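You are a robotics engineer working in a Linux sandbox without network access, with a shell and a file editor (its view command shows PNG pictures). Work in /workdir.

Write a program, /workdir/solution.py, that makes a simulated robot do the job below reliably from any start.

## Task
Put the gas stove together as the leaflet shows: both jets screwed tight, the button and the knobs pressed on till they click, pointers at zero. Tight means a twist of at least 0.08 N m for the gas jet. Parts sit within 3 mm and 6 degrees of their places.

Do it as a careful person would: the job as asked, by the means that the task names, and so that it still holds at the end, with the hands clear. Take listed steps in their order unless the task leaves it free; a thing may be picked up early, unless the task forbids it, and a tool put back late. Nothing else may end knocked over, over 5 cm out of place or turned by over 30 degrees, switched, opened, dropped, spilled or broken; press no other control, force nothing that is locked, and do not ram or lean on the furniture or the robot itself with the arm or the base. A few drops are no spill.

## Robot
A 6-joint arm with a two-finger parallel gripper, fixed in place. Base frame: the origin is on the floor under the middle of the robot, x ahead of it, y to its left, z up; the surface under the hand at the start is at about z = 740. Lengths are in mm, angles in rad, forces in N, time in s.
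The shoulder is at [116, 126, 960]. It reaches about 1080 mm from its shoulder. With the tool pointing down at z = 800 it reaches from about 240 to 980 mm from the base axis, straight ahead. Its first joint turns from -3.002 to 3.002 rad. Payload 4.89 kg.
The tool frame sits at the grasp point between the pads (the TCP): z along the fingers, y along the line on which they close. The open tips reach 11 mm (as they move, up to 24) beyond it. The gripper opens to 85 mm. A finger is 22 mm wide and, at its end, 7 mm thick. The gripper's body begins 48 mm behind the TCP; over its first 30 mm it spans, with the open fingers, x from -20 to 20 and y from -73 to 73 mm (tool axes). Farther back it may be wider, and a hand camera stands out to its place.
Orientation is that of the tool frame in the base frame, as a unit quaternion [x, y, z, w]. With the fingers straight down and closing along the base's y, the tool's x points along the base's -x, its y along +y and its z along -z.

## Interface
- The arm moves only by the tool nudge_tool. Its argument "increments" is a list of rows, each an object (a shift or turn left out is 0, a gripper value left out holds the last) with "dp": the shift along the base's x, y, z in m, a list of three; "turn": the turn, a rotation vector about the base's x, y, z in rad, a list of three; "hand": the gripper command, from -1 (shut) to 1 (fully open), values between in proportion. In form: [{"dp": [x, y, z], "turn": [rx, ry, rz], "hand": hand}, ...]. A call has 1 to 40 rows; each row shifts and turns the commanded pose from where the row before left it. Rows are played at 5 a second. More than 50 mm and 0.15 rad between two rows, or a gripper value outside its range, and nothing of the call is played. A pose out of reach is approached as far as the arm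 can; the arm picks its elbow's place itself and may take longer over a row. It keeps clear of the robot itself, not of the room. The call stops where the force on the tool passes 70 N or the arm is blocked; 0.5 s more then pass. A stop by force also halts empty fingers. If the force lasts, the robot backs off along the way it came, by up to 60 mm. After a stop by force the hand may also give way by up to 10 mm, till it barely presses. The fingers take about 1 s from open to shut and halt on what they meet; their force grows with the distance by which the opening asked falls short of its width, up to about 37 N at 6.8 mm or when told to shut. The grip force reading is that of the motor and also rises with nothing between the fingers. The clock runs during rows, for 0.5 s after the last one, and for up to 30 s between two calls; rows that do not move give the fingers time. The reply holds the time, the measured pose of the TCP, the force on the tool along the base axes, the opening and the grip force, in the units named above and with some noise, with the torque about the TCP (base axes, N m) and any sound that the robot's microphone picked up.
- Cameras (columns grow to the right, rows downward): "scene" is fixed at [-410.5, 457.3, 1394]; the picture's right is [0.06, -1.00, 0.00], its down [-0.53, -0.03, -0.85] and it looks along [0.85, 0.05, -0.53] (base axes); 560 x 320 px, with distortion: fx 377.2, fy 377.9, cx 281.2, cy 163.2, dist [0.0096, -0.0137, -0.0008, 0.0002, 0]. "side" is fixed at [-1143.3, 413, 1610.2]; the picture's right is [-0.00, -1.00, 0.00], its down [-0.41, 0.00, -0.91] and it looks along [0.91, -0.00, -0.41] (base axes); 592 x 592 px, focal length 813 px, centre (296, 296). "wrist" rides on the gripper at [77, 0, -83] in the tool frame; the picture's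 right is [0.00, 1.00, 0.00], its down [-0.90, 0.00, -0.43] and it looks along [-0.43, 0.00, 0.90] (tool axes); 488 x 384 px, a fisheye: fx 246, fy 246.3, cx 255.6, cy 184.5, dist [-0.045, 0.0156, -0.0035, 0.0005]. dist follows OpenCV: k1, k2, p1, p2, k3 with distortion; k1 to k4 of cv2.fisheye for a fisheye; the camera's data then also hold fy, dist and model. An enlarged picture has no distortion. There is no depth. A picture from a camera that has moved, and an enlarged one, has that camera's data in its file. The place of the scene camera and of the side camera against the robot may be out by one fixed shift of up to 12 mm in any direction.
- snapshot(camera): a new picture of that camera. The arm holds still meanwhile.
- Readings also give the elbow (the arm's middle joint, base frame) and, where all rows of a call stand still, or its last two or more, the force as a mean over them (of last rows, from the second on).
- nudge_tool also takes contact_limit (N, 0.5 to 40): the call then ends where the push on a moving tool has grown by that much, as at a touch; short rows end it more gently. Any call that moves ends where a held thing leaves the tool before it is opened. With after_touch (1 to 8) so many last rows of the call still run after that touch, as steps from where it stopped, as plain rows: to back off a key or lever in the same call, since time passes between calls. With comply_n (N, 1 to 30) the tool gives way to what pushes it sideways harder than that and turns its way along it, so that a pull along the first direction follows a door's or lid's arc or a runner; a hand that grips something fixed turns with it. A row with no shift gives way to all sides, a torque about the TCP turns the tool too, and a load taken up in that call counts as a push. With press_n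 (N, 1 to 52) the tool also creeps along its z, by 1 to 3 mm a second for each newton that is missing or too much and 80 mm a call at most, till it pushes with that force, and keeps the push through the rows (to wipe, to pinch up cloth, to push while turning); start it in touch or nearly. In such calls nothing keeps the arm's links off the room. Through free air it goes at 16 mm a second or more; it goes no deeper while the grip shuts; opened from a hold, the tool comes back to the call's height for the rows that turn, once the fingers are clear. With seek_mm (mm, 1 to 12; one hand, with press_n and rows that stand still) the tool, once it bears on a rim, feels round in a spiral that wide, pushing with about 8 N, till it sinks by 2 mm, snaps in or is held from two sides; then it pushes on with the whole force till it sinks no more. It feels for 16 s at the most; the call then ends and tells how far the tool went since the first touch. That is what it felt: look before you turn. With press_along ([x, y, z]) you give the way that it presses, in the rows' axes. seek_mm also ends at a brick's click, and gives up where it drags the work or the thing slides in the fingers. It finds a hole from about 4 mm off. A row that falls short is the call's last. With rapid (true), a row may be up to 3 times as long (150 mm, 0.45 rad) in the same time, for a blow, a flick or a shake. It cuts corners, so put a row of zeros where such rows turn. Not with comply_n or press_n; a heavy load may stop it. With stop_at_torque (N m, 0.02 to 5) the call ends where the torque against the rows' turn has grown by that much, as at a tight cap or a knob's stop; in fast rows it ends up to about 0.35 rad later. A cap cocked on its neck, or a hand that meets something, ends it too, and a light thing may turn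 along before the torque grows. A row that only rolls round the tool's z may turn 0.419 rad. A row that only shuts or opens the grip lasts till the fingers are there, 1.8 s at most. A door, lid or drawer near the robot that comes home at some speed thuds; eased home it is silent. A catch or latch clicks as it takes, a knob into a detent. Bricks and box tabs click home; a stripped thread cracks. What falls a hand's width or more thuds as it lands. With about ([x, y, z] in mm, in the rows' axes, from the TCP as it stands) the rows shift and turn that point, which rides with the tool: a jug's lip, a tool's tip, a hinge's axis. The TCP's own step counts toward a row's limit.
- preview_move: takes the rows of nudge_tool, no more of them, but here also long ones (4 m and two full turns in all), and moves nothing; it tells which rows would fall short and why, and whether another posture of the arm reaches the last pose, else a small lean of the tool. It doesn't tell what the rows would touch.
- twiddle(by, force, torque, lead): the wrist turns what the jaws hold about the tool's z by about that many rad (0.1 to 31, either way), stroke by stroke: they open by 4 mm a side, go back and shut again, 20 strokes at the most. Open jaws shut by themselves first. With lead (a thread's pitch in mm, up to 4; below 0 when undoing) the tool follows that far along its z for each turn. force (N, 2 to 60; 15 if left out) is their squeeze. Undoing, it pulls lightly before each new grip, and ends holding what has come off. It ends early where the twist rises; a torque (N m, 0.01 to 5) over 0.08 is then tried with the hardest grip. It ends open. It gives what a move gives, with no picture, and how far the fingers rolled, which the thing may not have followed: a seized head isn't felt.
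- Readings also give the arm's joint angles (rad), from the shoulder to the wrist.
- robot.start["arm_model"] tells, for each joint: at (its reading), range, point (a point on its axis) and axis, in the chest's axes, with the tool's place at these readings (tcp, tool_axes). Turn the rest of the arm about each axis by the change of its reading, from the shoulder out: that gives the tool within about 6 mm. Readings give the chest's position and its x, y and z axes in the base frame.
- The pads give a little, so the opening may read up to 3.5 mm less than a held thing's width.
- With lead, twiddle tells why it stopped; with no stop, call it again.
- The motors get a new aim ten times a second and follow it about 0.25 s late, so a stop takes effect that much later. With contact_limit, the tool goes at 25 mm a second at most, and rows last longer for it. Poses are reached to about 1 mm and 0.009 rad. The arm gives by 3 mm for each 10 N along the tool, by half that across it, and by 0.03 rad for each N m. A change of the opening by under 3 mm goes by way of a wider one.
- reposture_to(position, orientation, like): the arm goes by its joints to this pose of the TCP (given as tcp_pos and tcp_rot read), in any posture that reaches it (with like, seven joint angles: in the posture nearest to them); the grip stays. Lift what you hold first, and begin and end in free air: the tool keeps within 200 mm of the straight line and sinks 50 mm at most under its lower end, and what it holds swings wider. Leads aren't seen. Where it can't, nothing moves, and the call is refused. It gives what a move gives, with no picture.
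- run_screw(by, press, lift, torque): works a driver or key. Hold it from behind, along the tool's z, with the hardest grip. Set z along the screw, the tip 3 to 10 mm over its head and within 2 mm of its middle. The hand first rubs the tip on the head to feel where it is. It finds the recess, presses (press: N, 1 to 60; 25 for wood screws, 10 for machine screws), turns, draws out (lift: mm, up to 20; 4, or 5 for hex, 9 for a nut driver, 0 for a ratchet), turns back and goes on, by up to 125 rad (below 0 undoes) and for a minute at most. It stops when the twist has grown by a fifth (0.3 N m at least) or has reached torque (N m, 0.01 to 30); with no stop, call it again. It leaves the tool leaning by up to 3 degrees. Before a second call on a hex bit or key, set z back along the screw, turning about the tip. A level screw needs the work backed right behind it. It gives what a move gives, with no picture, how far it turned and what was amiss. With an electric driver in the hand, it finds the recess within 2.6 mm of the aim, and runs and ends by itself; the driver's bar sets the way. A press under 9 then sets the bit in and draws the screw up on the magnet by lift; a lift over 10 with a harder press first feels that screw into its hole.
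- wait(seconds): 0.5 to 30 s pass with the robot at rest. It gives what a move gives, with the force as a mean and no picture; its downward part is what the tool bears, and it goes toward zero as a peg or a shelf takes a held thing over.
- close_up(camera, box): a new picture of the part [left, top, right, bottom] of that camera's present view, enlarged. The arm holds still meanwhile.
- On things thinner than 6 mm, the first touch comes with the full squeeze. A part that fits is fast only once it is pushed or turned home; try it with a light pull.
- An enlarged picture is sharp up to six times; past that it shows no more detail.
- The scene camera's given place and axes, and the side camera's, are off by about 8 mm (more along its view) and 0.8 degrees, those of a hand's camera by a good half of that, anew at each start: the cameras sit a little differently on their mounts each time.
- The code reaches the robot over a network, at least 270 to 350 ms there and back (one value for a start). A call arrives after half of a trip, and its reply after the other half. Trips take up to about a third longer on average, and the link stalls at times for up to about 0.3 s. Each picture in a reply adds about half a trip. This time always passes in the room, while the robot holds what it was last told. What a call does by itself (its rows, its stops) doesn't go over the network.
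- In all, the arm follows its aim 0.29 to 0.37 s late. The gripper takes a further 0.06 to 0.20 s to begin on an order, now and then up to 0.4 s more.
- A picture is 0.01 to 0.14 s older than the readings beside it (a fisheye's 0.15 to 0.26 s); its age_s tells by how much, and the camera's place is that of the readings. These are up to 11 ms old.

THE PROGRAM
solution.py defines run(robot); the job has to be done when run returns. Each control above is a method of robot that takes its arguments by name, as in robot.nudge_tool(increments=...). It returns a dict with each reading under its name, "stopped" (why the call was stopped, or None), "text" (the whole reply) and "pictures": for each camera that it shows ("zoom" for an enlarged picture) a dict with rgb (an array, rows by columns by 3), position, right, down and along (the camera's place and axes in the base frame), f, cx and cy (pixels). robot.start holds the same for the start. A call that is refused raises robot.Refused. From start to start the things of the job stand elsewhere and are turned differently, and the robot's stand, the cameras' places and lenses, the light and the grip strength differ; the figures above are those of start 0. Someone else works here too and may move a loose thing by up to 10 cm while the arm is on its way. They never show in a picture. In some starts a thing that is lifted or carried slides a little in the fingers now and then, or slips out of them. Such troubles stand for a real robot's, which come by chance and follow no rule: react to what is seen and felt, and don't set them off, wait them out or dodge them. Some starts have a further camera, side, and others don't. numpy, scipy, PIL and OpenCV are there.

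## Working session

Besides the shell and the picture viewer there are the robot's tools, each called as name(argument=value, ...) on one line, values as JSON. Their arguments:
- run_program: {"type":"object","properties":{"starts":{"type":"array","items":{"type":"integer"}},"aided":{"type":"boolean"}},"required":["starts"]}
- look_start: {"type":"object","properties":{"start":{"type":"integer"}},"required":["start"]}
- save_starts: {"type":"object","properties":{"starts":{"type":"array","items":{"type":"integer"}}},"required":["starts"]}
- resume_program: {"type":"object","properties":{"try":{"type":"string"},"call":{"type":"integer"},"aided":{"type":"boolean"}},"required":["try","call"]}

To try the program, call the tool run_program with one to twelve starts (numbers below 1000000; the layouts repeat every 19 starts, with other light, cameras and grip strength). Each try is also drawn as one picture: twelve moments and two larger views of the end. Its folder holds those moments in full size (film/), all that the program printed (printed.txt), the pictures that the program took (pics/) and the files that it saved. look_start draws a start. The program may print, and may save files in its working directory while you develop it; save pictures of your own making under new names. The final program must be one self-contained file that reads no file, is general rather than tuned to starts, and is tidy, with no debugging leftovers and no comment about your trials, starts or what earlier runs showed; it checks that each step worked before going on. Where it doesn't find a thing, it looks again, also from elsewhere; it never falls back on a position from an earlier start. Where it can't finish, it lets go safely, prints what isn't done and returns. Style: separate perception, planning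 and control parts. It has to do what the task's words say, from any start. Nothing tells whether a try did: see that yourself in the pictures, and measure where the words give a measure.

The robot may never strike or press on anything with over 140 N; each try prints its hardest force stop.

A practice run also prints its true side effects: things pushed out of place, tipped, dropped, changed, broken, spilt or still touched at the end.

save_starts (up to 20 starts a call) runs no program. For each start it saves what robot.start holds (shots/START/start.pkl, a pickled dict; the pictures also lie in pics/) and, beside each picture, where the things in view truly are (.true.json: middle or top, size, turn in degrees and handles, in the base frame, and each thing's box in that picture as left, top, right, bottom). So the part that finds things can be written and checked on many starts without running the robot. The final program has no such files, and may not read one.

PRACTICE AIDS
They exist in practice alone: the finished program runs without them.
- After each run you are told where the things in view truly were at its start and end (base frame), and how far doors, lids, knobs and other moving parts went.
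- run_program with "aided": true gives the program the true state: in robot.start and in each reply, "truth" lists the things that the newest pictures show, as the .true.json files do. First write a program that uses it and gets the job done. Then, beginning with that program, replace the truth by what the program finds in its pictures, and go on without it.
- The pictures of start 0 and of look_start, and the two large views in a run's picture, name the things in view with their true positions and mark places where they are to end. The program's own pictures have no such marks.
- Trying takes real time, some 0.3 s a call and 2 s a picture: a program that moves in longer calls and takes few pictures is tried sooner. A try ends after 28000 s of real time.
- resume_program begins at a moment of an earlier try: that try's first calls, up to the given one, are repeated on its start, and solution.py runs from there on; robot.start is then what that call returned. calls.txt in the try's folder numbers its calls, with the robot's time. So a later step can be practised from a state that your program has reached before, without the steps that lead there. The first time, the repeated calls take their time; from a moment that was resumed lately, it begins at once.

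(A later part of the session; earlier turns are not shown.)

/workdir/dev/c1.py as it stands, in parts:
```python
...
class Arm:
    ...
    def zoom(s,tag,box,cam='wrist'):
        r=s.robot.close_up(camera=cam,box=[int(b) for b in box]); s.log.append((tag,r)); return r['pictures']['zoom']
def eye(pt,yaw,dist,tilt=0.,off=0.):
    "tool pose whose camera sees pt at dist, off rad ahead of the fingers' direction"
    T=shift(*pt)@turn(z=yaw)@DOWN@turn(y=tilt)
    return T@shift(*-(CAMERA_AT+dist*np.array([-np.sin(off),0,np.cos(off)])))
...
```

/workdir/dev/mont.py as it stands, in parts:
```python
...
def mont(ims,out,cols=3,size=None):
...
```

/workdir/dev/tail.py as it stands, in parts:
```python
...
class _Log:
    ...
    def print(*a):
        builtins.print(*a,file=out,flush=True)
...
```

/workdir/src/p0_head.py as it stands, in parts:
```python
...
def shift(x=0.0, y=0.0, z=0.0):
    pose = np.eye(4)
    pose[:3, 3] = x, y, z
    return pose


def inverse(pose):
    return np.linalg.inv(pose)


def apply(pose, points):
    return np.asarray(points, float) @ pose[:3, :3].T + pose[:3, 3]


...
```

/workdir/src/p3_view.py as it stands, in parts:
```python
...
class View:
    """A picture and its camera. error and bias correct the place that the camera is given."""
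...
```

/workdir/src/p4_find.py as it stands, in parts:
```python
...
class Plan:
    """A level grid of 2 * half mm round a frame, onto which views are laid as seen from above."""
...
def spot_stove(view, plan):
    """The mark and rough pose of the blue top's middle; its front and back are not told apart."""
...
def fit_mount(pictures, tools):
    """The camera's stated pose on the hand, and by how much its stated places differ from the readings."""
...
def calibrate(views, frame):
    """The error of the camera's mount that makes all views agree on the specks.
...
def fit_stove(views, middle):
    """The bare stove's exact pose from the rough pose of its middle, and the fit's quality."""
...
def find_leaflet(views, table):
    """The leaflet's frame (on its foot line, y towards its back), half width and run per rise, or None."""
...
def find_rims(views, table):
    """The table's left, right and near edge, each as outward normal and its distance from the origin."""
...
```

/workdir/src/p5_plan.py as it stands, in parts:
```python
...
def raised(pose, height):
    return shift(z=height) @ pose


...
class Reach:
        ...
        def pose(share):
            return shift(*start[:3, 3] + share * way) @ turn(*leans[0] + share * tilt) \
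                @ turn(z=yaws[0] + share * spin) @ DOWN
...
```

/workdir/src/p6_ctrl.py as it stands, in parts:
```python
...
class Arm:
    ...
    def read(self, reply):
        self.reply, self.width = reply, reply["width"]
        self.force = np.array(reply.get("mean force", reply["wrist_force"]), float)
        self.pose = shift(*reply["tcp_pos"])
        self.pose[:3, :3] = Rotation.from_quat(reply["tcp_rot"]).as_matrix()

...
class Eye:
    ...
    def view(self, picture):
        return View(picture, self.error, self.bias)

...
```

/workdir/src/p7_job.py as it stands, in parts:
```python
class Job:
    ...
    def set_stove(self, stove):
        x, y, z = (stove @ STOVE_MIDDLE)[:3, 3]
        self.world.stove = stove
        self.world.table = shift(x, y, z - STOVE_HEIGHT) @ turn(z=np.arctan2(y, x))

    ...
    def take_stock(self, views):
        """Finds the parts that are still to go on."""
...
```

```bash
cd /workdir && cat src/p7_job.py; cat dev/build.sh dev/tail.py dev/only_survey.py dev/lib.py dev/mont.py
```

```text
class Job:
    """Finds the stove and its parts and does the leaflet's steps one after the other."""

    def __init__(self, robot):
        self.robot = robot
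        self.arm = Arm(robot)
        self.eye = Eye(robot, self.arm)
        self.world = World(self.arm.reach)
        self.specks = None
        self.part = None        # the part in the hand, with the pose that it was taken from
        self.held = None        # its pose in the tool's frame

    # ------------------------------------------------------------ getting about

    def travel(self, goal, opening=None):
        load = None if self.part is None else part_balls(self.part.kind, self.held)
        span = max(opening or 0, self.arm.opening) if self.part is None else self.part.kind.width
        self.arm.move(*self.world.route(self.arm.aim, goal, span, load), opening=opening, settle=True)

    def roll_to(self, point, roll):
        """The yaw of the tool that puts its last joint at roll over that point."""
        return self.arm.reach.solve(shift(*point) @ DOWN)[1] - roll

    # ------------------------------------------------------------ looking round

    def spot_the_stove(self):
        """The rough pose of the stove's middle, from the scene camera or else from a sweep of the hand."""
        plan = Plan(shift(z=TABLE_GUESS + STOVE_HEIGHT), (1100, 1100), 8)
        mark, middle = spot_stove(View(self.robot.start["pictures"]["scene"]), plan)
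        high = raised(self.arm.aim, TABLE_GUESS + 360 - self.arm.aim[2, 3])
        self.arm.move(high, opening=OPEN, settle=True)
        for swing in (0, 0.5, -0.5, 1, -1, 1.5, -1.5):
            if mark > 0.4:
                return middle
            self.arm.move(*[turn(z=swing * share) @ high for share in (0.5, 1)], settle=True)
            views = self.eye.whole(), View(self.robot.snapshot(camera="scene")["pictures"]["scene"])
            mark, middle = max((spot_stove(view, plan) for view in views), key=lambda found: found[0])
        raise Setback("the stove is nowhere to be seen")

    def overview(self):
        """Pictures of the whole table from high above."""
        table, views = self.world.table, []
        for near, side in ((1, -1), (1, 0), (1, 1), (0, 1), (0, 0), (0, -1)):
            target = apply(table, (90 - 290 * near, 390 * side, 0))
            place = apply(table, (-30 - 210 * near, 190 * side, 440))
            for _ in range(3):
                tool = self.eye.aimed(place, target, yaw_of(table))
                place = place + (self.arm.reach.within(tool, 30, 390) - tool)[:3, 3]
            self.travel(self.arm.reach.within(self.eye.aimed(place, target, yaw_of(table)), 20, 410), OPEN)
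            views += [self.eye.whole(), self.eye.close(target, 0.9 * np.linalg.norm(target - place))]
        return views

    def study_stove(self, middle):
        """Looks at the stove from many sides, to find the camera's true mount and the stove's pose."""
        pictures, tools = [], []
        for along, roll, lean_x, lean_y, distance in (
                (0, 0, -0.1, 0, 380), (-60, 0, -0.45, 0.2, 230), (60, 0, 0.1, -0.2, 230),
                (0, -1.1, 0.1, 0.3, 270), (-70, -2.2, -0.15, 0, 210), (60, -2.2, -0.45, -0.1, 300),
                (60, -0.7, -0.3, -0.35, 220), (0, 1.1, 0.1, -0.3, 320), (70, 2.2, -0.15, 0, 210),
                (-60, 1.6, -0.4, 0.3, 230)):
            target = apply(middle, (along, 0, 0))
            yaw = self.roll_to(target, roll)
            for upright in (1, 0.5, 0):
                place = target + distance * unit(apply(turn(z=yaw), (lean_x * upright, lean_y * upright, 1)))
                tool = self.eye.aimed(place, target, yaw)
                if self.arm.reach.solve(tool)[0] > 15 and self.world.is_clear(tool, OPEN, margin=35):
                    self.travel(tool, OPEN)
                    pictures.append(self.eye.close(target, max(190, distance * 0.85)).picture)
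                    tools.append(self.arm.pose)
                    break
        self.eye.mount, self.eye.bias = fit_mount(pictures, tools)
        found = calibrate([View(picture, bias=self.eye.bias) for picture in pictures], middle)
        if found is None or found[2] > 0.5:
            raise Setback("the pictures of the stove don't agree")
        self.eye.error, specks, _ = found
        middle = raised(middle, specks[0, 2] - middle[2, 3])
        stove, quality = fit_stove([self.eye.view(picture) for picture in pictures], middle)
        if quality < 0.45:
            raise Setback("the stove's sockets are not where they should be")
        self.set_stove(stove)
        self.specks = apply(inverse(stove), specks)

    def set_stove(self, stove):
        x, y, z = (stove @ STOVE_MIDDLE)[:3, 3]
        self.world.stove = stove
        self.world.table = shift(x, y, z - STOVE_HEIGHT) @ turn(z=np.arctan2(y, x))

    def prepare(self):
        world = self.world
        middle = self.spot_the_stove()
        self.set_stove(middle @ inverse(STOVE_MIDDLE))
        views = self.overview()
        plan = Plan(middle, (320, 320), 4)
        middle = max((spot_stove(view, plan) for view in views[2::6]), key=lambda found: found[0])[1]
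        self.set_stove(middle @ inverse(STOVE_MIDDLE))
        world.leaflet = find_leaflet(views, world.table)
        self.study_stove(middle)
        views = [self.eye.view(view.picture) for view in views]
        world.leaflet = find_leaflet(views, world.table) or world.leaflet
        world.rims = find_rims(views, world.table)
        self.take_stock(views)

    def take_stock(self, views):
        """Finds the parts that are still to go on."""
        world = self.world
        wanted = [kind for kind, _ in STEPS[len(world.seated):]]
        known = [part for part in world.loose if part.sure]
        world.loose = find_parts(views, world.table, world.is_free, wanted)
        for part, old in product(world.loose, known):
            if LOOKALIKE.get(part.kind) is old.kind and np.linalg.norm((part.pose - old.pose)[:2, 3]) < 6:
                part.kind = old.kind
        world.racks += [block(part.pose, (95, 30), 0, 22) for part in world.loose if part.kind in BARS]

    # ------------------------------------------------------------ taking a part

    def inspect(self, part, home):
        """Measures the part from close by. Tells whether it is there, and puts its kind right."""
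        kind, world = part.kind, self.world
        middle = apply(part.pose, (0, 0, kind.height * 0.6))
        if kind in BARS:
            across = part.pose[:3, 1] * np.sign(part.pose[:3, 1] @ (world.table - part.pose)[:3, 3])
            place = middle + 150 * across + 260 * UP
            yaw = np.arctan2(*-across[1::-1])
            yaw += np.clip(wrap(self.roll_to(place, 0) - yaw), -0.8, 0.8)
            self.travel(self.arm.reach.within(self.eye.aimed(place, middle, yaw, 0.4)), OPEN)
        else:
            tool = world.grasp(part, home, self.arm.aim)
            if tool is None:
                raise Setback(f"the {kind.name} is out of reach")
            self.travel(raised(tool, HOVER), OPEN)
        views = [self.eye.close(middle, 2 * (kind.radius + kind.half_length) + 45)]
        kinds = (JET, BUTTON) if kind in (JET, BUTTON) else (kind,)
        (pose, quality), kind = max(((fit_standing(one, views, part.pose, 8), one) for one in kinds),
                                    key=lambda found: found[0][1])
        if quality < 0.4:
            return False
        part.kind = BARS[int(notch_on_top(views, pose) < 0)] if kind in BARS else kind
        part.pose, part.sure = pose, True
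        return True

    def find(self, kind, home):
        """A loose part of that kind, freshly measured."""
        world = self.world
        for _ in range(3):
            while True:
                choices = [part for part in world.loose if part.kind is kind] or \
                          [part for part in world.loose if part.kind is LOOKALIKE.get(kind) and not part.sure]
                if not choices:
                    break
                part = min(choices, key=lambda part: np.linalg.norm((part.pose - home)[:2, 3]))
                if not self.inspect(part, home):
                    print(f"the {kind.name} is not where it was seen")
                    break
                if part.kind is kind:
                    return part
            self.take_stock(self.overview())
        raise Setback(f"no {kind.name} stands on the table")

    def take(self, kind, home):
        arm, world = self.arm, self.world
        part = self.find(kind, home)
        tool = world.grasp(part, home, arm.aim)
        if tool is None:
            raise Setback(f"the {kind.name} is out of reach")
        opening, above = kind.width + 2 * SPARE, kind.height - kind.tips + 8
        arm.move(*world.route(arm.aim, raised(tool, HOVER), OPEN), raised(tool, above), opening=opening)
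        if arm.lower(above, 5, 4):
            arm.move(raised(tool, HOVER))
            raise Setback(f"the fingers met something on their way to the {kind.name}")
        arm.grip(0)
        if not self.grips(kind):
            arm.grip(opening)
            arm.move(raised(tool, HOVER))
            raise Setback(f"the fingers did not shut on the {kind.name}")
        world.loose.remove(part)
        self.part, self.held = part, inverse(arm.pose) @ part.pose
        self.held[1, 3] = (inverse(tool) @ part.pose)[1, 3]
        arm.move(raised(arm.aim, 30), step=12)

    def grips(self, kind):
        return kind.width - 4 < self.arm.width < kind.width + 2.5

    # ------------------------------------------------------------ putting it on

    def check_stove(self):
        """Makes sure that the stove has stayed in its place, or follows it."""
        ahead = apply(self.arm.pose, (60, 0, 40))
        stove = follow_stove(self.eye.close(ahead, 200), self.world.stove, self.specks)
        if stove is not None:
            self.set_stove(stove)

    def check_hold(self):
        """Measures how the part lies in the fingers."""
        kind, tool = self.part.kind, self.arm.pose
        if not self.grips(kind):
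            raise Setback(f"the {kind.name} has slipped out of the fingers")
        middle = apply(tool @ self.held, (0, 0, kind.height / 2))
        view = self.eye.close(middle, 2 * (kind.radius + kind.half_length) + 25)
        held, quality = fit_held(kind, view, tool, self.held)
        if kind not in BARS and quality > 0.3:
            self.held = held

    def height_over(self, home):
        return (self.arm.pose @ self.held - home)[2, 3]

    def let_go(self):
        """Opens the fingers without a push on the part, and rises."""
        arm, kind = self.arm, self.part.kind
        if arm.force[2] > 2:
            arm.play([raised(arm.aim, GIVE * (arm.force[2] - 1))])
        arm.grip(kind.width + 2 * SPARE)
        self.part = None
        arm.move(raised(arm.aim, kind.height - kind.tips + 6), step=8)

    def insert(self, home):
        """Brings the held part down into its home, feeling for it if need be."""
        arm, kind = self.arm, self.part.kind
        tool = home @ inverse(self.held)
        arm.move(raised(tool, kind.lead + 4), step=20, settle=True)
        arm.lower(kind.lead + 6.5, 3, 1.5)
        if kind is JET:
            arm.press(5, 5)
            if self.height_over(home) > 5.5:
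                arm.press(6, seek=2)
            if self.height_over(home) > 5.5:
                raise Setback("the gas jet does not go onto its stud")
            return
        if self.height_over(home) > 1.3:
            arm.press(12 if kind in (KNOB, BUTTON) else 6, 5)
        if self.height_over(home) > 1.3:
            arm.press(12 if kind in (KNOB, BUTTON) else 8, seek=3)
        if self.height_over(home) > 1.8:
            raise Setback(f"the {kind.name} does not go home")

    def screw(self, home):
        """Starts the jet's thread without letting go, then turns it stroke by stroke until it is tight."""
        arm = self.arm
        axis = shift(*(arm.pose @ self.held)[:3, 3])
        room = ROLL_LIMIT - arm.reach.solve(arm.pose)[2]
        arm.play([axis @ turn(z=-angle) @ inverse(axis) @ arm.aim for angle in np.arange(0.14, room, 0.14)],
                 press_n=4, press_along=[0, 0, -1])
        arm.resync()
        arm.grip(JET.width + 8)
        centred = home @ grip_on(JET, self.roll_to(home[:3, 3], 0) - yaw_of(home), 0, 0, 0)
        arm.move(raised(centred, (arm.pose - centred)[2, 3]), settle=True)
        for _ in range(4):
            arm.read(self.robot.twiddle(by=31, force=20, torque=0.14, lead=1.0))
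            arm.resync()
            if arm.reply["stopped"]:
                break
        if "torque asked" not in (arm.reply["stopped"] or ""):
            raise Setback("the gas jet does not get tight")

    def mount(self, kind, place):
        arm, world = self.arm, self.world
        self.take(kind, world.home(kind, place))
        yaw = world.seating(kind, self.held, world.home(kind, place), -2.6 if kind is JET else None)[1]
        self.travel(raised(world.home(kind, place) @ turn(z=yaw) @ inverse(self.held), kind.lead + 30))
        self.check_stove()
        self.check_hold()
        home = world.home(kind, place)
        self.insert(home @ turn(z=yaw))
        if kind is JET:
            self.screw(home)
        self.let_go()
        arm.move(arm.reach.within(raised(arm.aim, 60), 8, 520), opening=OPEN, settle=True)
        view = self.eye.close(apply(home, (0, 0, kind.height / 2)), 2 * (kind.radius + kind.half_length) + 40)
        fit_seated(kind, view, home)
        world.seated.append((kind, place))

    def run(self):
        self.prepare()
        for kind, place in STEPS:
            for _ in range(3):
                try:
                    self.mount(kind, place)
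                    break
                except Setback as setback:
                    print(setback)
                    self.arm.play([self.arm.aim])
                    if self.part is not None:
                        self.let_go()
                        self.world.seated.append((kind, place))
                        break
            else:
                self.world.seated.append((kind, place))
        self.travel(self.eye.aimed(apply(self.world.table, (-100, 0, 380)), self.world.stove[:3, 3], yaw_of(self.world.table)), OPEN)
        self.eye.close(self.world.stove[:3, 3], 400)


def run(robot):
    Job(robot).run()
#!/bin/sh
# build.sh [extra files]: joins the sources into solution.py
cd /workdir; cat src/p*.py "$@" > solution.py; python3 -c "import ast;ast.parse(open('solution.py').read())"; wc -l solution.py


# ---- practice only: logs every call
import pickle as _pk, time as _tm, traceback as _tb
class _Log:
    def __init__(s, robot):
        s._r=robot; s._f=open('log.pkl','wb'); s.start=robot.start; s.Refused=robot.Refused; s._put('start',{},robot.start)
    def _put(s,name,k,r):
        q=dict(r); q['pictures']={c:{a:b for a,b in p.items() if a!='rgb'} for c,p in r.get('pictures',{}).items()}
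        _pk.dump((name,k,q),s._f); s._f.flush()
    def __getattr__(s,name):
        def f(**k):
            r=getattr(s._r,name)(**k); s._put(name,k,r); return r
        return f
_run=run
def run(robot):
    import builtins
    global print
    out=open('out.txt','w'); n=[0]
    def print(*a):
        builtins.print(*a,file=out,flush=True)
    try: _run(_Log(robot))
    except Exception: print(_tb.format_exc()); builtins.print('CRASH')

def run(robot):
    j=Job(robot); j.prepare()
    f,h,r=j.world.leaflet; p=apply(f,(0,r*150,150))
    j.travel(j.arm.reach.within(j.eye.aimed(apply(f,(0,-260,380)),p,yaw_of(f)+np.pi/2,0.5)),OPEN); j.eye.close(p,400)
import sys,pickle,json,time,glob,os; sys.path[:0]=['/workdir/dev','/workdir']
for f in sorted(glob.glob('/workdir/src/p*.py')): exec(compile(open(f).read(),f,'exec'))
from mont import mont
np.set_printoptions(suppress=True,linewidth=200)
def draw(view,shape,pose,zoom=1,col=(0,255,0),im=None):
    f=EdgeFit.__new__(EdgeFit); f.shape=shape
    if im is None: im=cv2.resize((255*(view.rgb/255)**.7).astype(np.uint8)[...,::-1],None,fx=zoom,fy=zoom,interpolation=cv2.INTER_CUBIC)
    _,px,n=f.visible(pose,view)
    for p in (px+.5)*zoom-.5: cv2.circle(im,tuple(int(round(v*16)) for v in p),16,col,-1,cv2.LINE_AA,4)
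    return im
import sys, cv2, numpy as np, glob
def mont(ims,out,cols=3,size=None):
    ims=[cv2.imread(i) if isinstance(i,str) else i for i in ims]
    if size: ims=[cv2.resize(i,(size,int(size*i.shape[0]/i.shape[1])),interpolation=cv2.INTER_AREA) for i in ims]
    h=max(i.shape[0] for i in ims); w=max(i.shape[1] for i in ims)
    rows=(len(ims)+cols-1)//cols
    c=np.zeros((rows*h,cols*w,3),np.uint8)
    for k,i in enumerate(ims):
        if i.ndim==2: i=cv2.cvtColor(i,cv2.COLOR_GRAY2BGR)
        c[k//cols*h:k//cols*h+i.shape[0],k%cols*w:k%cols*w+i.shape[1]]=i
    cv2.imwrite(out,c)
if __name__=='__main__':
    run=sys.argv[1]; cols=int(sys.argv[2]); size=int(sys.argv[3]) or None
    fs=[]
    for a in sys.argv[4:]:
        r=[int(x) for x in a.split('-')]
        for n in range(r[0],r[-1]+1):
            fs+=sorted(glob.glob(f'/workdir/runs/{run}*/pics/{n:03d}_*.png'))
    ims=[]
    for f in fs:
        i=cv2.imread(f); cv2.putText(i,f.split('/')[-1][:3],(3,18),0,0.6,(0,255,255),2); ims.append(i)
    mont(ims,'/workdir/pics/a.png',cols,size)
```

```bash
cd /workdir && dev/build.sh dev/only_survey.py dev/tail.py
```

```text
1446 solution.py
```

run_program(starts=[0,3,12,13,16,17])

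```text
start 0: the program ran to its end; ended at 129 s after 43 calls; force stops 0; side effects: none; picture: runs/012_start0/film.png
truly, at the start (base frame, mm): gas stove body middle [527.0, 476.0, 775.0], turned -47.0 degrees; drip dish middle [389.0, 709.0, 749.0], turned -42.0 degrees; mixer tube middle [286.0, 556.0, 760.0], turned 157.0 degrees; large flame crown middle [146.0, 642.0, 752.0], turned 115.0 degrees; large burner cap middle [362.0, 356.0, 747.0], turned -82.0 degrees; lower pan bar middle [286.0, 800.0, 793.0], turned 50.0 degrees; upper pan bar middle [255.0, 825.0, 793.0], turned 50.0 degrees; drip dish middle [788.0, 374.0, 749.0], turned -46.0 degrees; mixer tube middle [459.0, 230.0, 760.0], turned 89.0 degrees; small flame crown middle [844.0, 115.0, 752.0], turned -178.0 degrees; small burner cap middle [633.0, 134.0, 747.0], turned -33.0 degrees; lower pan bar middle [837.0, 279.0, 793.0], turned 42.0 degrees; upper pan bar middle [864.0, 249.0, 793.0], turned 42.0 degrees; gas jet middle [288.0, 455.0, 748.0], turned 13.0 degrees; stove knob middle [307.0, 634.0, 753.0], turned -53.0 degrees; gas jet middle [378.0, 252.0, 748.0], turned 139.0 degrees
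truly, at the end (base frame, mm): gas stove body middle [527.0, 476.0, 775.0], turned -47.0 degrees; drip dish middle [389.0, 709.0, 749.0], turned -42.0 degrees; mixer tube middle [286.0, 556.0, 760.0], turned 157.0 degrees; large flame crown middle [146.0, 642.0, 752.0], turned 115.0 degrees; large burner cap middle [362.0, 356.0, 747.0], turned -82.0 degrees; lower pan bar middle [286.0, 800.0, 793.0], turned 50.0 degrees; upper pan bar middle [255.0, 825.0, 793.0], turned 50.0 degrees; drip dish middle [788.0, 374.0, 749.0], turned -46.0 degrees; mixer tube middle [459.0, 230.0, 760.0], turned 89.0 degrees; small flame crown middle [844.0, 115.0, 752.0], turned -178.0 degrees; small burner cap middle [633.0, 134.0, 747.0], turned -33.0 degrees; lower pan bar middle [837.0, 279.0, 793.0], turned 42.0 degrees; upper pan bar middle [864.0, 249.0, 793.0], turned 42.0 degrees; gas jet middle [288.0, 455.0, 748.0], turned 13.0 degrees; stove knob middle [307.0, 634.0, 753.0], turned -53.0 degrees; gas jet middle [378.0, 252.0, 748.0], turned 139.0 degrees

start 3: the program ran to its end; ended at 121 s after 41 calls; force stops 0; side effects: none; picture: runs/012_start3/film.png
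truly, at the start (base frame, mm): gas stove body middle [488.0, 604.0, 775.0], turned -46.0 degrees; drip dish middle [383.0, 857.0, 749.0], turned -43.0 degrees; mixer tube middle [233.0, 624.0, 760.0], turned -48.0 degrees; large flame crown middle [377.0, 432.0, 752.0], turned 49.0 degrees; large burner cap middle [82.0, 697.0, 747.0], turned -165.0 degrees; lower pan bar middle [306.0, 906.0, 793.0], turned 43.0 degrees; upper pan bar middle [279.0, 936.0, 793.0], turned 43.0 degrees; drip dish middle [735.0, 472.0, 749.0], turned -54.0 degrees; mixer tube middle [455.0, 319.0, 760.0], turned 103.0 degrees; small flame crown middle [581.0, 376.0, 752.0], turned -152.0 degrees; small burner cap middle [523.0, 176.0, 747.0], turned 165.0 degrees; lower pan bar middle [775.0, 302.0, 793.0], turned 63.0 degrees; upper pan bar middle [811.0, 284.0, 793.0], turned 63.0 degrees; gas jet middle [149.0, 652.0, 748.0], turned 106.0 degrees; stove knob middle [285.0, 709.0, 753.0], turned -72.0 degrees; gas jet middle [481.0, 277.0, 748.0], turned 169.0 degrees
truly, at the end (base frame, mm): gas stove body middle [488.0, 604.0, 775.0], turned -46.0 degrees; drip dish middle [383.0, 857.0, 749.0], turned -43.0 degrees; mixer tube middle [233.0, 624.0, 760.0], turned -48.0 degrees; large flame crown middle [377.0, 432.0, 752.0], turned 49.0 degrees; large burner cap middle [82.0, 697.0, 747.0], turned -165.0 degrees; lower pan bar middle [306.0, 906.0, 793.0], turned 43.0 degrees; upper pan bar middle [279.0, 936.0, 793.0], turned 43.0 degrees; drip dish middle [735.0, 472.0, 749.0], turned -54.0 degrees; mixer tube middle [455.0, 319.0, 760.0], turned 103.0 degrees; small flame crown middle [581.0, 376.0, 752.0], turned -152.0 degrees; small burner cap middle [523.0, 176.0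, 747.0], turned 165.0 degrees; lower pan bar middle [775.0, 302.0, 793.0], turned 63.0 degrees; upper pan bar middle [811.0, 284.0, 793.0], turned 63.0 degrees; gas jet middle [149.0, 652.0, 748.0], turned 106.0 degrees; stove knob middle [285.0, 709.0, 753.0], turned -72.0 degrees; gas jet middle [481.0, 277.0, 748.0], turned 169.0 degrees

start 12: the program ran to its end; ended at 131 s after 48 calls; force stops 0; side effects: none; picture: runs/012_start12/film.png
truly, at the start (base frame, mm): gas stove body middle [601.0, 459.0, 775.0], turned -47.0 degrees; drip dish middle [427.0, 745.0, 749.0], turned -41.0 degrees; mixer tube middle [427.0, 238.0, 760.0], turned -85.0 degrees; large flame crown middle [401.0, 601.0, 752.0], turned -47.0 degrees; large burner cap middle [159.0, 482.0, 747.0], turned -62.0 degrees; lower pan bar middle [267.0, 713.0, 793.0], turned 45.0 degrees; upper pan bar middle [239.0, 741.0, 793.0], turned 45.0 degrees; drip dish middle [817.0, 307.0, 749.0], turned -42.0 degrees; mixer tube middle [459.0, 334.0, 760.0], turned -22.0 degrees; small flame crown middle [636.0, 62.0, 752.0], turned 99.0 degrees; small burner cap middle [1001.0, 157.0, 747.0], turned 107.0 degrees; lower pan bar middle [883.0, 241.0, 793.0], turned 39.0 degrees; upper pan bar middle [908.0, 210.0, 793.0], turned 39.0 degrees; gas jet middle [216.0, 395.0, 748.0], turned 123.0 degrees; stove knob middle [335.0, 650.0, 753.0], turned -101.0 degrees; stove knob middle [740.0, 172.0, 753.0], turned 18.0 degrees
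truly, at the end (base frame, mm): gas stove body middle [601.0, 459.0, 775.0], turned -47.0 degrees; drip dish middle [427.0, 745.0, 749.0], turned -41.0 degrees; mixer tube middle [427.0, 238.0, 760.0], turned -85.0 degrees; large flame crown middle [401.0, 601.0, 752.0], turned -47.0 degrees; large burner cap middle [159.0, 482.0, 747.0], turned -62.0 degrees; lower pan bar middle [267.0, 713.0, 793.0], turned 45.0 degrees; upper pan bar middle [239.0, 741.0, 793.0], turned 45.0 degrees; drip dish middle [817.0, 307.0, 749.0], turned -42.0 degrees; mixer tube middle [459.0, 334.0, 760.0], turned -22.0 degrees; small flame crown middle [636.0, 62.0, 752.0], turned 99.0 degrees; small burner cap middle [1001.0, 157.0, 747.0], turned 107.0 degrees; lower pan bar middle [883.0, 241.0, 793.0], turned 39.0 degrees; upper pan bar middle [908.0, 210.0, 793.0], turned 39.0 degrees; gas jet middle [216.0, 395.0, 748.0], turned 123.0 degrees; stove knob middle [335.0, 650.0, 753.0], turned -101.0 degrees; gas jet middle [687.0, 242.0, 748.0], turned 37.0 degrees

start 13: the program ran to its end; ended at 120 s after 41 calls; force stops 0; side effects: none; picture: runs/012_start13/film.png
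truly, at the start (base frame, mm): gas stove body middle [525.0, 370.0, 775.0], turned 51.0 degrees; drip dish middle [461.0, 679.0, 749.0], turned -45.0 degrees; mixer tube middle [332.0, 476.0, 760.0], turned -147.0 degrees; large flame crown middle [420.0, 518.0, 752.0], turned 127.0 degrees; large burner cap middle [108.0, 503.0, 747.0], turned 87.0 degrees; lower pan bar middle [379.0, 767.0, 793.0], turned 44.0 degrees; upper pan bar middle [351.0, 796.0, 793.0], turned 44.0 degrees; drip dish middle [839.0, 324.0, 749.0], turned -48.0 degrees; mixer tube middle [523.0, 0.0, 760.0], turned -94.0 degrees; small flame crown middle [695.0, 279.0, 752.0], turned 99.0 degrees; small burner cap middle [799.0, -31.0, 747.0], turned 115.0 degrees; lower pan bar middle [926.0, 253.0, 793.0], turned 27.0 degrees; upper pan bar middle [944.0, 217.0, 793.0], turned 27.0 degrees; gas jet middle [274.0, 569.0, 748.0], turned -180.0 degrees; stove knob middle [228.0, 489.0, 753.0], turned -35.0 degrees; gas jet middle [617.0, 230.0, 748.0], turned -30.0 degrees
truly, at the end (base frame, mm): gas stove body middle [525.0, 370.0, 775.0], turned 51.0 degrees; drip dish middle [461.0, 679.0, 749.0], turned -45.0 degrees; mixer tube middle [332.0, 476.0, 760.0], turned -147.0 degrees; large flame crown middle [420.0, 518.0, 752.0], turned 127.0 degrees; large burner cap middle [108.0, 503.0, 747.0], turned 87.0 degrees; lower pan bar middle [379.0, 767.0, 793.0], turned 44.0 degrees; upper pan bar middle [351.0, 796.0, 793.0], turned 44.0 degrees; drip dish middle [839.0, 324.0, 749.0], turned -48.0 degrees; mixer tube middle [523.0, 0.0, 760.0], turned -94.0 degrees; small flame crown middle [695.0, 279.0, 752.0], turned 99.0 degrees; small burner cap middle [799.0, -31.0, 747.0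], turned 115.0 degrees; lower pan bar middle [926.0, 253.0, 793.0], turned 27.0 degrees; upper pan bar middle [944.0, 217.0, 793.0], turned 27.0 degrees; gas jet middle [274.0, 569.0, 748.0], turned -180.0 degrees; stove knob middle [228.0, 489.0, 753.0], turned -35.0 degrees; gas jet middle [617.0, 230.0, 748.0], turned -30.0 degrees

start 16: the program ran to its end; ended at 17 s after 8 calls; force stops 0; side effects: none; picture: runs/012_start16/film.png
truly, at the start (base frame, mm): gas stove body middle [416.0, 347.0, 775.0], turned -135.0 degrees; drip dish middle [382.0, 609.0, 749.0], turned 40.0 degrees; mixer tube middle [-53.0, 575.0, 760.0], turned -37.0 degrees; large flame crown middle [158.0, 581.0, 752.0], turned -68.0 degrees; large burner cap middle [416.0, 747.0, 747.0], turned -6.0 degrees; lower pan bar middle [196.0, 781.0, 793.0], turned 37.0 degrees; upper pan bar middle [172.0, 813.0, 793.0], turned 37.0 degrees; drip dish middle [494.0, 130.0, 749.0], turned 47.0 degrees; mixer tube middle [602.0, 480.0, 760.0], turned 21.0 degrees; small flame crown middle [686.0, 16.0, 752.0], turned -180.0 degrees; small burner cap middle [551.0, 19.0, 747.0], turned 160.0 degrees; lower pan bar middle [818.0, 317.0, 793.0], turned 62.0 degrees; upper pan bar middle [853.0, 298.0, 793.0], turned 62.0 degrees; gas jet middle [234.0, 398.0, 748.0], turned 170.0 degrees; stove knob middle [263.0, 652.0, 753.0], turned -108.0 degrees; gas jet middle [628.0, 310.0, 748.0], turned 28.0 degrees
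truly, at the end (base frame, mm): gas stove body middle [416.0, 347.0, 775.0], turned -135.0 degrees; drip dish middle [382.0, 609.0, 749.0], turned 40.0 degrees; mixer tube middle [-53.0, 575.0, 760.0], turned -37.0 degrees; large flame crown middle [158.0, 581.0, 752.0], turned -68.0 degrees; large burner cap middle [416.0, 747.0, 747.0], turned -6.0 degrees; lower pan bar middle [196.0, 781.0, 793.0], turned 37.0 degrees; upper pan bar middle [172.0, 813.0, 793.0], turned 37.0 degrees; drip dish middle [494.0, 130.0, 749.0], turned 47.0 degrees; mixer tube middle [602.0, 480.0, 760.0], turned 21.0 degrees; small flame crown middle [686.0, 16.0, 752.0], turned -180.0 degrees; small burner cap middle [551.0, 19.0, 747.0], turned 160.0 degrees; lower pan bar middle [818.0, 317.0, 793.0], turned 62.0 degrees; upper pan bar middle [853.0, 298.0, 793.0], turned 62.0 degrees; gas jet middle [234.0, 398.0, 748.0], turned 170.0 degrees; stove knob middle [263.0, 652.0, 753.0], turned -108.0 degrees; stove knob middle [712.0, 355.0, 753.0], turned 18.0 degrees
CRASH

start 17: the program ran to its end; ended at 138 s after 53 calls; force stops 0; side effects: none; picture: runs/012_start17/film.png
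truly, at the start (base frame, mm): gas stove body middle [557.0, 379.0, 775.0], turned -42.0 degrees; drip dish middle [416.0, 614.0, 749.0], turned -54.0 degrees; mixer tube middle [267.0, 748.0, 760.0], turned 20.0 degrees; large flame crown middle [354.0, 518.0, 752.0], turned -38.0 degrees; large burner cap middle [308.0, 336.0, 747.0], turned 151.0 degrees; lower pan bar middle [328.0, 675.0, 793.0], turned 45.0 degrees; upper pan bar middle [300.0, 704.0, 793.0], turned 45.0 degrees; drip dish middle [792.0, 225.0, 749.0], turned 51.0 degrees; mixer tube middle [524.0, 30.0, 760.0], turned 9.0 degrees; small flame crown middle [475.0, 189.0, 752.0], turned -106.0 degrees; small burner cap middle [1002.0, 79.0, 747.0], turned 145.0 degrees; lower pan bar middle [870.0, 166.0, 793.0], turned 45.0 degrees; upper pan bar middle [899.0, 138.0, 793.0], turned 45.0 degrees; gas jet middle [255.0, 453.0, 748.0], turned -106.0 degrees; stove knob middle [195.0, 473.0, 753.0], turned -5.0 degrees; gas jet middle [708.0, 175.0, 748.0], turned 25.0 degrees
truly, at the end (base frame, mm): gas stove body middle [557.0, 379.0, 775.0], turned -42.0 degrees; drip dish middle [416.0, 614.0, 749.0], turned -54.0 degrees; mixer tube middle [267.0, 748.0, 760.0], turned 20.0 degrees; large flame crown middle [354.0, 518.0, 752.0], turned -38.0 degrees; large burner cap middle [308.0, 336.0, 747.0], turned 151.0 degrees; lower pan bar middle [328.0, 675.0, 793.0], turned 45.0 degrees; upper pan bar middle [300.0, 704.0, 793.0], turned 45.0 degrees; drip dish middle [792.0, 225.0, 749.0], turned 51.0 degrees; mixer tube middle [524.0, 30.0, 760.0], turned 9.0 degrees; small flame crown middle [475.0, 189.0, 752.0], turned -106.0 degrees; small burner cap middle [1002.0, 79.0, 747.0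], turned 145.0 degrees; lower pan bar middle [870.0, 166.0, 793.0], turned 45.0 degrees; upper pan bar middle [899.0, 138.0, 793.0], turned 45.0 degrees; gas jet middle [255.0, 453.0, 748.0], turned -106.0 degrees; stove knob middle [195.0, 473.0, 753.0], turned -5.0 degrees; gas jet middle [708.0, 175.0, 748.0], turned 25.0 degrees
```

```bash
cd /workdir; ls runs/012_start0 runs/012_start0/pics | head -80; cat runs/012_start16/out.txt; cat runs/012_start0/calls.txt | cut -c1-160; python3 dev/mont.py 012_start0 4 400 1-12
```

```text
runs/012_start0:
calls.txt
film
film.png
log.pkl
out.txt
pics
printed.txt
solution.py

runs/012_start0/pics:
000_scene.json
000_scene.png
000_side.json
000_side.png
000_wrist.json
000_wrist.png
005_wrist.json
005_wrist.png
006_zoom.json
006_zoom.png
009_wrist.json
009_wrist.png
010_zoom.json
010_zoom.png
012_wrist.json
012_wrist.png
014_zoom.json
014_zoom.png
016_wrist.json
016_wrist.png
017_zoom.json
017_zoom.png
020_wrist.json
020_wrist.png
021_zoom.json
021_zoom.png
025_wrist.json
025_wrist.png
026_zoom.json
026_zoom.png
029_zoom.json
029_zoom.png
031_zoom.json
031_zoom.png
034_zoom.json
034_zoom.png
037_zoom.json
037_zoom.png
040_zoom.json
040_zoom.png
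042_zoom.json
042_zoom.png
045_zoom.json
045_zoom.png
048_zoom.json
048_zoom.png
051_zoom.json
051_zoom.png
053_zoom.json
053_zoom.png
056_zoom.json
056_zoom.png
Traceback (most recent call last):
  File "solution.py", line 1445, in run
    try: _run(_Log(robot))
         ~~~~^^^^^^^^^^^^^
  File "solution.py", line 1421, in run
    j=Job(robot); j.prepare()
                  ~~~~~~~~~^^
  File "solution.py", line 1218, in prepare
    views = self.overview()
  File "solution.py", line 1175, in overview
    self.travel(self.arm.reach.within(self.eye.aimed(place, target, yaw_of(table)), 20, 410), OPEN)
    ~~~~~~~~~~~^^^^^^^^^^^^^^^^^^^^^^^^^^^^^^^^^^^^^^^^^^^^^^^^^^^^^^^^^^^^^^^^^^^^^^^^^^^^^^^^^^^^
  File "solution.py", line 1144, in travel
    self.arm.move(*self.world.route(self.arm.aim, goal, span, load), opening=opening, settle=True)
    ~~~~~~~~~~~~~^^^^^^^^^^^^^^^^^^^^^^^^^^^^^^^^^^^^^^^^^^^^^^^^^^^^^^^^^^^^^^^^^^^^^^^^^^^^^^^^^
  File "solution.py", line 1066, in move
    raise Setback("the move ended early: " + (self.reply["stopped"] or "out of reach"))
<run_path>.Setback: the move ended early: out of reach

1 3.4 s nudge_tool
2 7.7 s nudge_tool
3 9.2 s nudge_tool
4 9.5 s snapshot
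5 10.1 s close_up
6 14.1 s nudge_tool
7 14.5 s snapshot
8 15.1 s close_up
9 19.0 s nudge_tool
10 19.4 s snapshot
11 20.0 s close_up
12 24.0 s nudge_tool
13 24.4 s snapshot
14 24.9 s close_up
15 28.9 s nudge_tool
16 29.3 s snapshot
17 29.9 s close_up
18 33.9 s nudge_tool
19 35.4 s nudge_tool
20 35.9 s snapshot
21 36.4 s close_up
22 42.9 s nudge_tool
23 43.3 s close_up
24 47.7 s nudge_tool
25 48.1 s close_up
26 52.3 s nudge_tool
27 52.7 s close_up
28 58.1 s nudge_tool
29 58.5 s close_up
30 63.7 s nudge_tool
31 64.1 s close_up
32 68.0 s nudge_tool
33 68.3 s close_up
34 73.9 s nudge_tool
35 74.3 s close_up
36 80.6 s nudge_tool
37 81.0 s close_up
38 86.3 s nudge_tool
39 86.8 s close_up
40 90.9 s nudge_tool
41 91.3 s close_up
42 127.9 s nudge_tool
43 128.3 s close_up
```

View /workdir/pics/a.png

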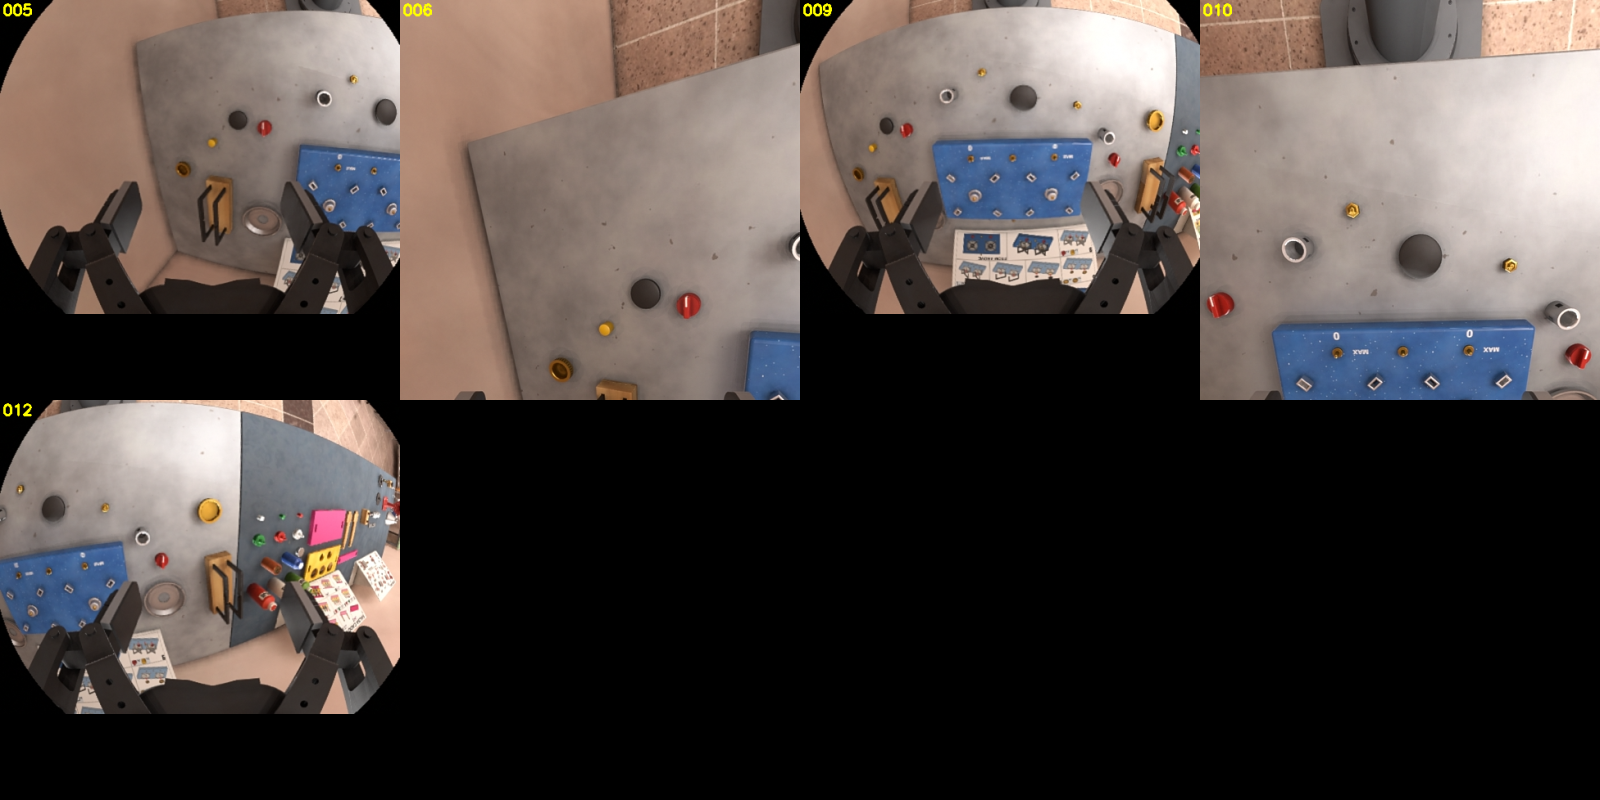

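```bash
cd /workdir && cat >> dev/lib.py <<'EOF'
def log(run):
    d=glob.glob(f'/workdir/runs/{run}')[0]; out=[]
    with open(d+'/log.pkl','rb') as f:
        while True:
            try: out.append(pickle.load(f))
            except EOFError: break
    files={}
    for j in sorted(glob.glob(d+'/pics/*.json')):
        if 'true' not in j: files.setdefault(j.split('_')[-1][:-5],[]).append(j[:-5]+'.png')
    n={c:0 for c in files}
    for name,k,r in out:
        for c,p in r.get('pictures',{}).items():
            p['file']=files[c][n[c]] if n[c]<len(files[c]) else None; n[c]+=1
    return out
def pic(p):
    p=dict(p); p['rgb']=cv2.imread(p['file'])[...,::-1].copy(); return p
EOF
python3 - <<'EOF'
exec(open('/workdir/dev/lib.py').read())
L=log('012_start16')
for i,(n,k,r) in enumerate(L): print(i,n,list(r.get('pictures',{})),r.get('tcp_pos'),r.get('joint angles'))
print(L[-1][2]['text']); print(L[-1][2].keys())
print([np.round(np.array(r['dp'])*1000) for r in L[-1][1]['increments']])
L=log('012_start0')
for i,(n,k,r) in enumerate(L): print(i,n,[p['file'] and p['file'][-14:] for p in r.get('pictures',{}).values()],r.get('tcp_pos'),r.get('joint angles'))
EOF
```

```text
0 start ['scene', 'wrist', 'side'] [537.5, 157.9, 1106.0] [0.049, -0.012, 0.0, 1.677, 1.665, 1.571, 0.049]
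1 nudge_tool [] [537.5, 157.9, 1099.9] [0.049, -0.012, 0.0, 1.691, 1.681, 1.571, 0.049]
2 nudge_tool [] [457.0, 42.6, 1095.3] [0.0, -0.274, 0.0, 2.007, 1.848, 1.958, -0.63]
3 snapshot ['wrist'] None None
4 close_up ['zoom'] None None
5 nudge_tool [] [279.0, 221.5, 1093.7] [0.361, -0.476, 0.0, 2.039, 1.506, 1.588, -0.304]
6 snapshot ['wrist'] None None
7 close_up ['zoom'] None None
8 nudge_tool [] [210.7, 307.5, 1101.6] [0.56, -0.44, 0.0, 2.005, 1.482, 1.379, -0.145]
time: 16.4
tcp_pos: [210.7, 307.5, 1101.6]
tcp_rot: [-0.339, 0.935, 0.085, -0.061]
wrist_force: [-0.5, 0.4, -1.3]
wrist_torque: [0.04, 0.02, 0.02]
width: 85.5
finger_force: 0.2
joint angles: [0.56, -0.44, 0.0, 2.005, 1.482, 1.379, -0.145]
elbow: [-93.9, -89.7, 1344.6]
out of reach, approached as far as the arm can: row 7 (row 7: the arm would meet the robot's body; short by 27.0 mm and 0.052 rad)
joints allow a turn about the tool's z of: [3.142, -2.793]
chest position: [0.1, -0.1, 960.0]
chest axes: [[1.0, 0.0, 0.0], [0.0, 1.0, 0.0], [0.0, 0.0, 1.0]]
dict_keys(['stopped', 'text', 'time', 'tcp_pos', 'tcp_rot', 'wrist_force', 'wrist_torque', 'width', 'finger_force', 'joint angles', 'elbow', 'out of reach, approached as far as the arm can', "joints allow a turn about the tool's z of", 'chest position', 'chest axes', 'pictures'])
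[array([0., 0., 2.]), array([0., 0., 5.]), array([0., 0., 2.]), array([-7.,  9.,  0.]), array([-21.,  27.,   0.]), array([-28.,  36.,   0.]), array([-28.,  36.,   0.]), array([-28.,  36.,   0.]), array([-21.,  27.,   0.]), array([-7.,  9.,  0.]), array([0., 0., 0.]), array([0., 0., 0.]), array([0., 0., 0.])]
0 start ['/000_scene.png', '/000_wrist.png', 's/000_side.png'] [623.5, -103.5, 1044.7] [-0.417, 0.18, 0.0, 1.627, 1.806, 1.571, -0.417]
1 nudge_tool [] [623.6, -102.8, 1100.3] [-0.417, 0.157, 0.0, 1.51, 1.667, 1.571, -0.417]
2 nudge_tool [] [543.4, 177.4, 1102.6] [0.276, 0.002, 0.0, 1.761, 1.892, 1.974, -0.414]
3 nudge_tool [] [543.4, 177.3, 1102.6] [0.276, 0.002, 0.0, 1.761, 1.892, 1.974, -0.414]
4 snapshot ['/005_wrist.png'] None None
5 close_up ['s/006_zoom.png'] None None
6 nudge_tool [] [390.2, 346.0, 1094.8] [0.532, -0.038, 0.0, 1.717, 1.625, 1.585, -0.199]
7 snapshot ['/009_wrist.png'] None None
8 close_up ['s/010_zoom.png'] None None
9 nudge_tool [] [237.5, 517.5, 1102.0] [0.801, 0.04, 0.0, 1.679, 1.676, 1.148, -0.005]
10 snapshot ['/012_wrist.png'] None None
11 close_up ['s/014_zoom.png'] None None
12 nudge_tool [] [406.4, 662.2, 1114.0] [0.777, 0.471, 0.0, 1.14, 1.735, 1.164, 0.01]
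13 snapshot ['/016_wrist.png'] None None
14 close_up ['s/017_zoom.png'] None None
15 nudge_tool [] [558.4, 496.0, 1109.2] [0.585, 0.414, 0.0, 1.185, 1.712, 1.553, -0.14]
16 snapshot ['/020_wrist.png'] None None
17 close_up ['s/021_zoom.png'] None None
18 nudge_tool [] [704.9, 327.2, 1115.1] [0.4, 0.44, 0.0, 1.213, 1.887, 1.925, -0.305]
19 nudge_tool [] [704.9, 327.3, 1115.2] [0.4, 0.44, 0.0, 1.213, 1.887, 1.925, -0.305]
20 snapshot ['/025_wrist.png'] None None
21 close_up ['s/026_zoom.png'] None None
22 nudge_tool [] [543.0, 484.6, 1080.4] [0.59, 0.469, 0.0, 1.133, 1.548, 1.571, 0.002]
23 close_up ['s/029_zoom.png'] None None
24 nudge_tool [] [543.6, 445.5, 935.9] [0.618, 0.403, 0.0, 1.733, 2.382, 1.785, 0.122]
25 close_up ['s/031_zoom.png'] None None
26 nudge_tool [] [549.8, 538.7, 914.8] [0.592, 0.763, 0.0, 1.056, 1.552, 1.403, -0.143]
27 close_up ['s/034_zoom.png'] None None
28 nudge_tool [] [456.2, 538.5, 951.1] [0.867, 0.494, 0.0, 1.503, 2.037, 1.943, -0.782]
29 close_up ['s/037_zoom.png'] None None
30 nudge_tool [] [520.1, 434.7, 912.9] [0.545, 0.429, 0.0, 1.653, 2.08, 1.571, -2.14]
31 close_up ['s/040_zoom.png'] None None
32 nudge_tool [] [505.0, 524.1, 1000.4] [0.618, 0.6, 0.0, 1.108, 1.461, 1.424, -2.297]
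33 close_up ['s/042_zoom.png'] None None
34 nudge_tool [] [521.0, 528.5, 919.4] [0.552, 0.609, 0.0, 1.346, 1.798, 1.257, -0.904]
35 close_up ['s/045_zoom.png'] None None
36 nudge_tool [] [556.6, 368.4, 998.3] [0.271, 0.26, 0.0, 1.702, 1.984, 1.196, 0.737]
37 close_up ['s/048_zoom.png'] None None
38 nudge_tool [] [470.0, 473.2, 913.5] [0.641, 0.414, 0.0, 1.674, 2.086, 1.567, 2.138]
39 close_up ['s/051_zoom.png'] None None
40 nudge_tool [] [592.7, 431.1, 933.5] [0.553, 0.698, 0.0, 1.121, 1.524, 1.765, 1.728]
41 close_up ['s/053_zoom.png'] None None
42 nudge_tool [] [512.1, 514.5, 1082.0] [0.628, 0.229, 0.0, 1.663, 2.37, 1.503, -0.136]
43 close_up ['s/056_zoom.png'] None None
```

```bash
cd /workdir && cat > dev/t_sur.py <<'EOF'
exec(open('/workdir/dev/lib.py').read())
import re
NAMES={'stove knob':'knob','ignition button':'button','igniter button':'button'}
def truth(st):
    T={}
    for f in glob.glob(f'/workdir/shots/{st%19}/**/*.true.json',recursive=True):
        d=json.load(open(f)); d=d if isinstance(d,list) else d.get('things',d)
        for t in d:
            m=t.get('middle') or t.get('top'); T[(t['name'],round(m[0]),round(m[1]))]=t
    return T
class Fake:
    def __init__(s,L): s.start=dict(L[0][2]); s.start['pictures']={c:pic(p) for c,p in s.start['pictures'].items()}
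def survey(run):
    L=log(run); j=Job(Fake(L)); w=j.world
    P=[];pose=None
    for n,k,r in L[1:]:
        if 'tcp_pos' in r: j.arm.read(r)
        for c,p in r.get('pictures',{}).items(): P.append((pic(p),j.arm.pose))
    cache=f'/workdir/dev/cache_{run}.pkl'
    if os.path.exists(cache): j.eye.mount,j.eye.bias,j.eye.error,stove,j.specks=pickle.load(open(cache,'rb'))
    else:
        t=time.process_time()
        _,mid=spot_stove(View(j.robot.start['pictures']['scene']),Plan(shift(z=786),(1100,1100),8))
        views=[View(p) for p,_ in P[:12]]
        mid=max((spot_stove(v,Plan(mid,(320,320),4)) for v in views[2::6]),key=lambda f:f[0])[1]
        n=12
        while n<len(P) and n<22 and P[n][0].get('model')!='fisheye': n+=1
        cal=P[12:n]; j.eye.mount,j.eye.bias=fit_mount(*zip(*cal))
        t1=time.process_time()
        j.eye.error,sp,rms=calibrate([View(p,bias=j.eye.bias) for p,_ in cal],mid)
        t2=time.process_time()
        stove,q=fit_stove([j.eye.view(p) for p,_ in cal],raised(mid,sp[0,2]-mid[2,3])); j.specks=apply(inverse(stove),sp)
        print(run,'n',len(cal),'rms',round(rms,2),'q',round(q,2),'z',sp[0,2].round(2),'err',j.eye.error[:3,3].round(1),'t',round(t1-t,1),round(t2-t1,1),round(time.process_time()-t2,1))
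        pickle.dump((j.eye.mount,j.eye.bias,j.eye.error,stove,j.specks),open(cache,'wb'))
    j.set_stove(stove)
    return j,[j.eye.view(p) for p,_ in P[:12]],P
if __name__=='__main__':
  for run in sys.argv[1:]:
    j,views,P=survey(run); w=j.world; st=int(run.split('start')[1])
    t=time.process_time(); w.leaflet=find_leaflet(views,w.table); t1=time.process_time(); w.rims=find_rims(views,w.table); t2=time.process_time()
    j.take_stock(views); t3=time.process_time()
    print(run,'leaf',None if w.leaflet is None else ((inverse(w.table)@w.leaflet[0])[:2,3].round(),round(w.leaflet[1]),round(w.leaflet[2],2)),'rims',[round(l-n@w.table[:3,3]) for n,l in w.rims],'t',np.diff([t,t1,t2,t3]).round(1),'n',len(w.loose))
    T=truth(st); s=''
    for p in w.loose:
        k=min(T,key=lambda k:np.hypot(k[1]-p.pose[0,3],k[2]-p.pose[1,3])); d=np.hypot(k[1]-p.pose[0,3],k[2]-p.pose[1,3])
        if d>2.2 or p.kind.name not in k[0]: s+=f' [{p.kind.name} {p.pose[:2,3].round()} ~{k[0]} {d:.1f}]'
    print('   ',s)
EOF
python3 dev/t_sur.py 012_start0 012_start3 012_start12 012_start13 012_start17
python3 - <<'EOF'
exec(open('/workdir/dev/lib.py').read())
ims=[sorted(glob.glob(f'/workdir/runs/012_start{s}/pics/*zoom.png'))[-1] for s in (0,3,12,13,17)]
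mont(ims,'/workdir/pics/a.png',3,None)
EOF
```

```text
012_start0 n 10 rms 0.22 q 0.82 z 785.88 err [-0.6  3.7  5. ] t 1.5 2.7 2.9
012_start0 leaf (array([177.,  46.]), 209, np.float64(0.57)) rims [478, 400, 602] t [ 2.6  2.3 20.2] n 17Traceback (most recent call last):
  File "/workdir/dev/t_sur.py", line 43, in <module>
    T=truth(st); s=''
  File "/workdir/dev/t_sur.py", line 9, in truth
    m=t.get('middle') or t.get('top'); T[(t['name'],round(m[0]),round(m[1]))]=t
                                                          ~^^^
TypeError: 'NoneType' object is not subscriptable
```

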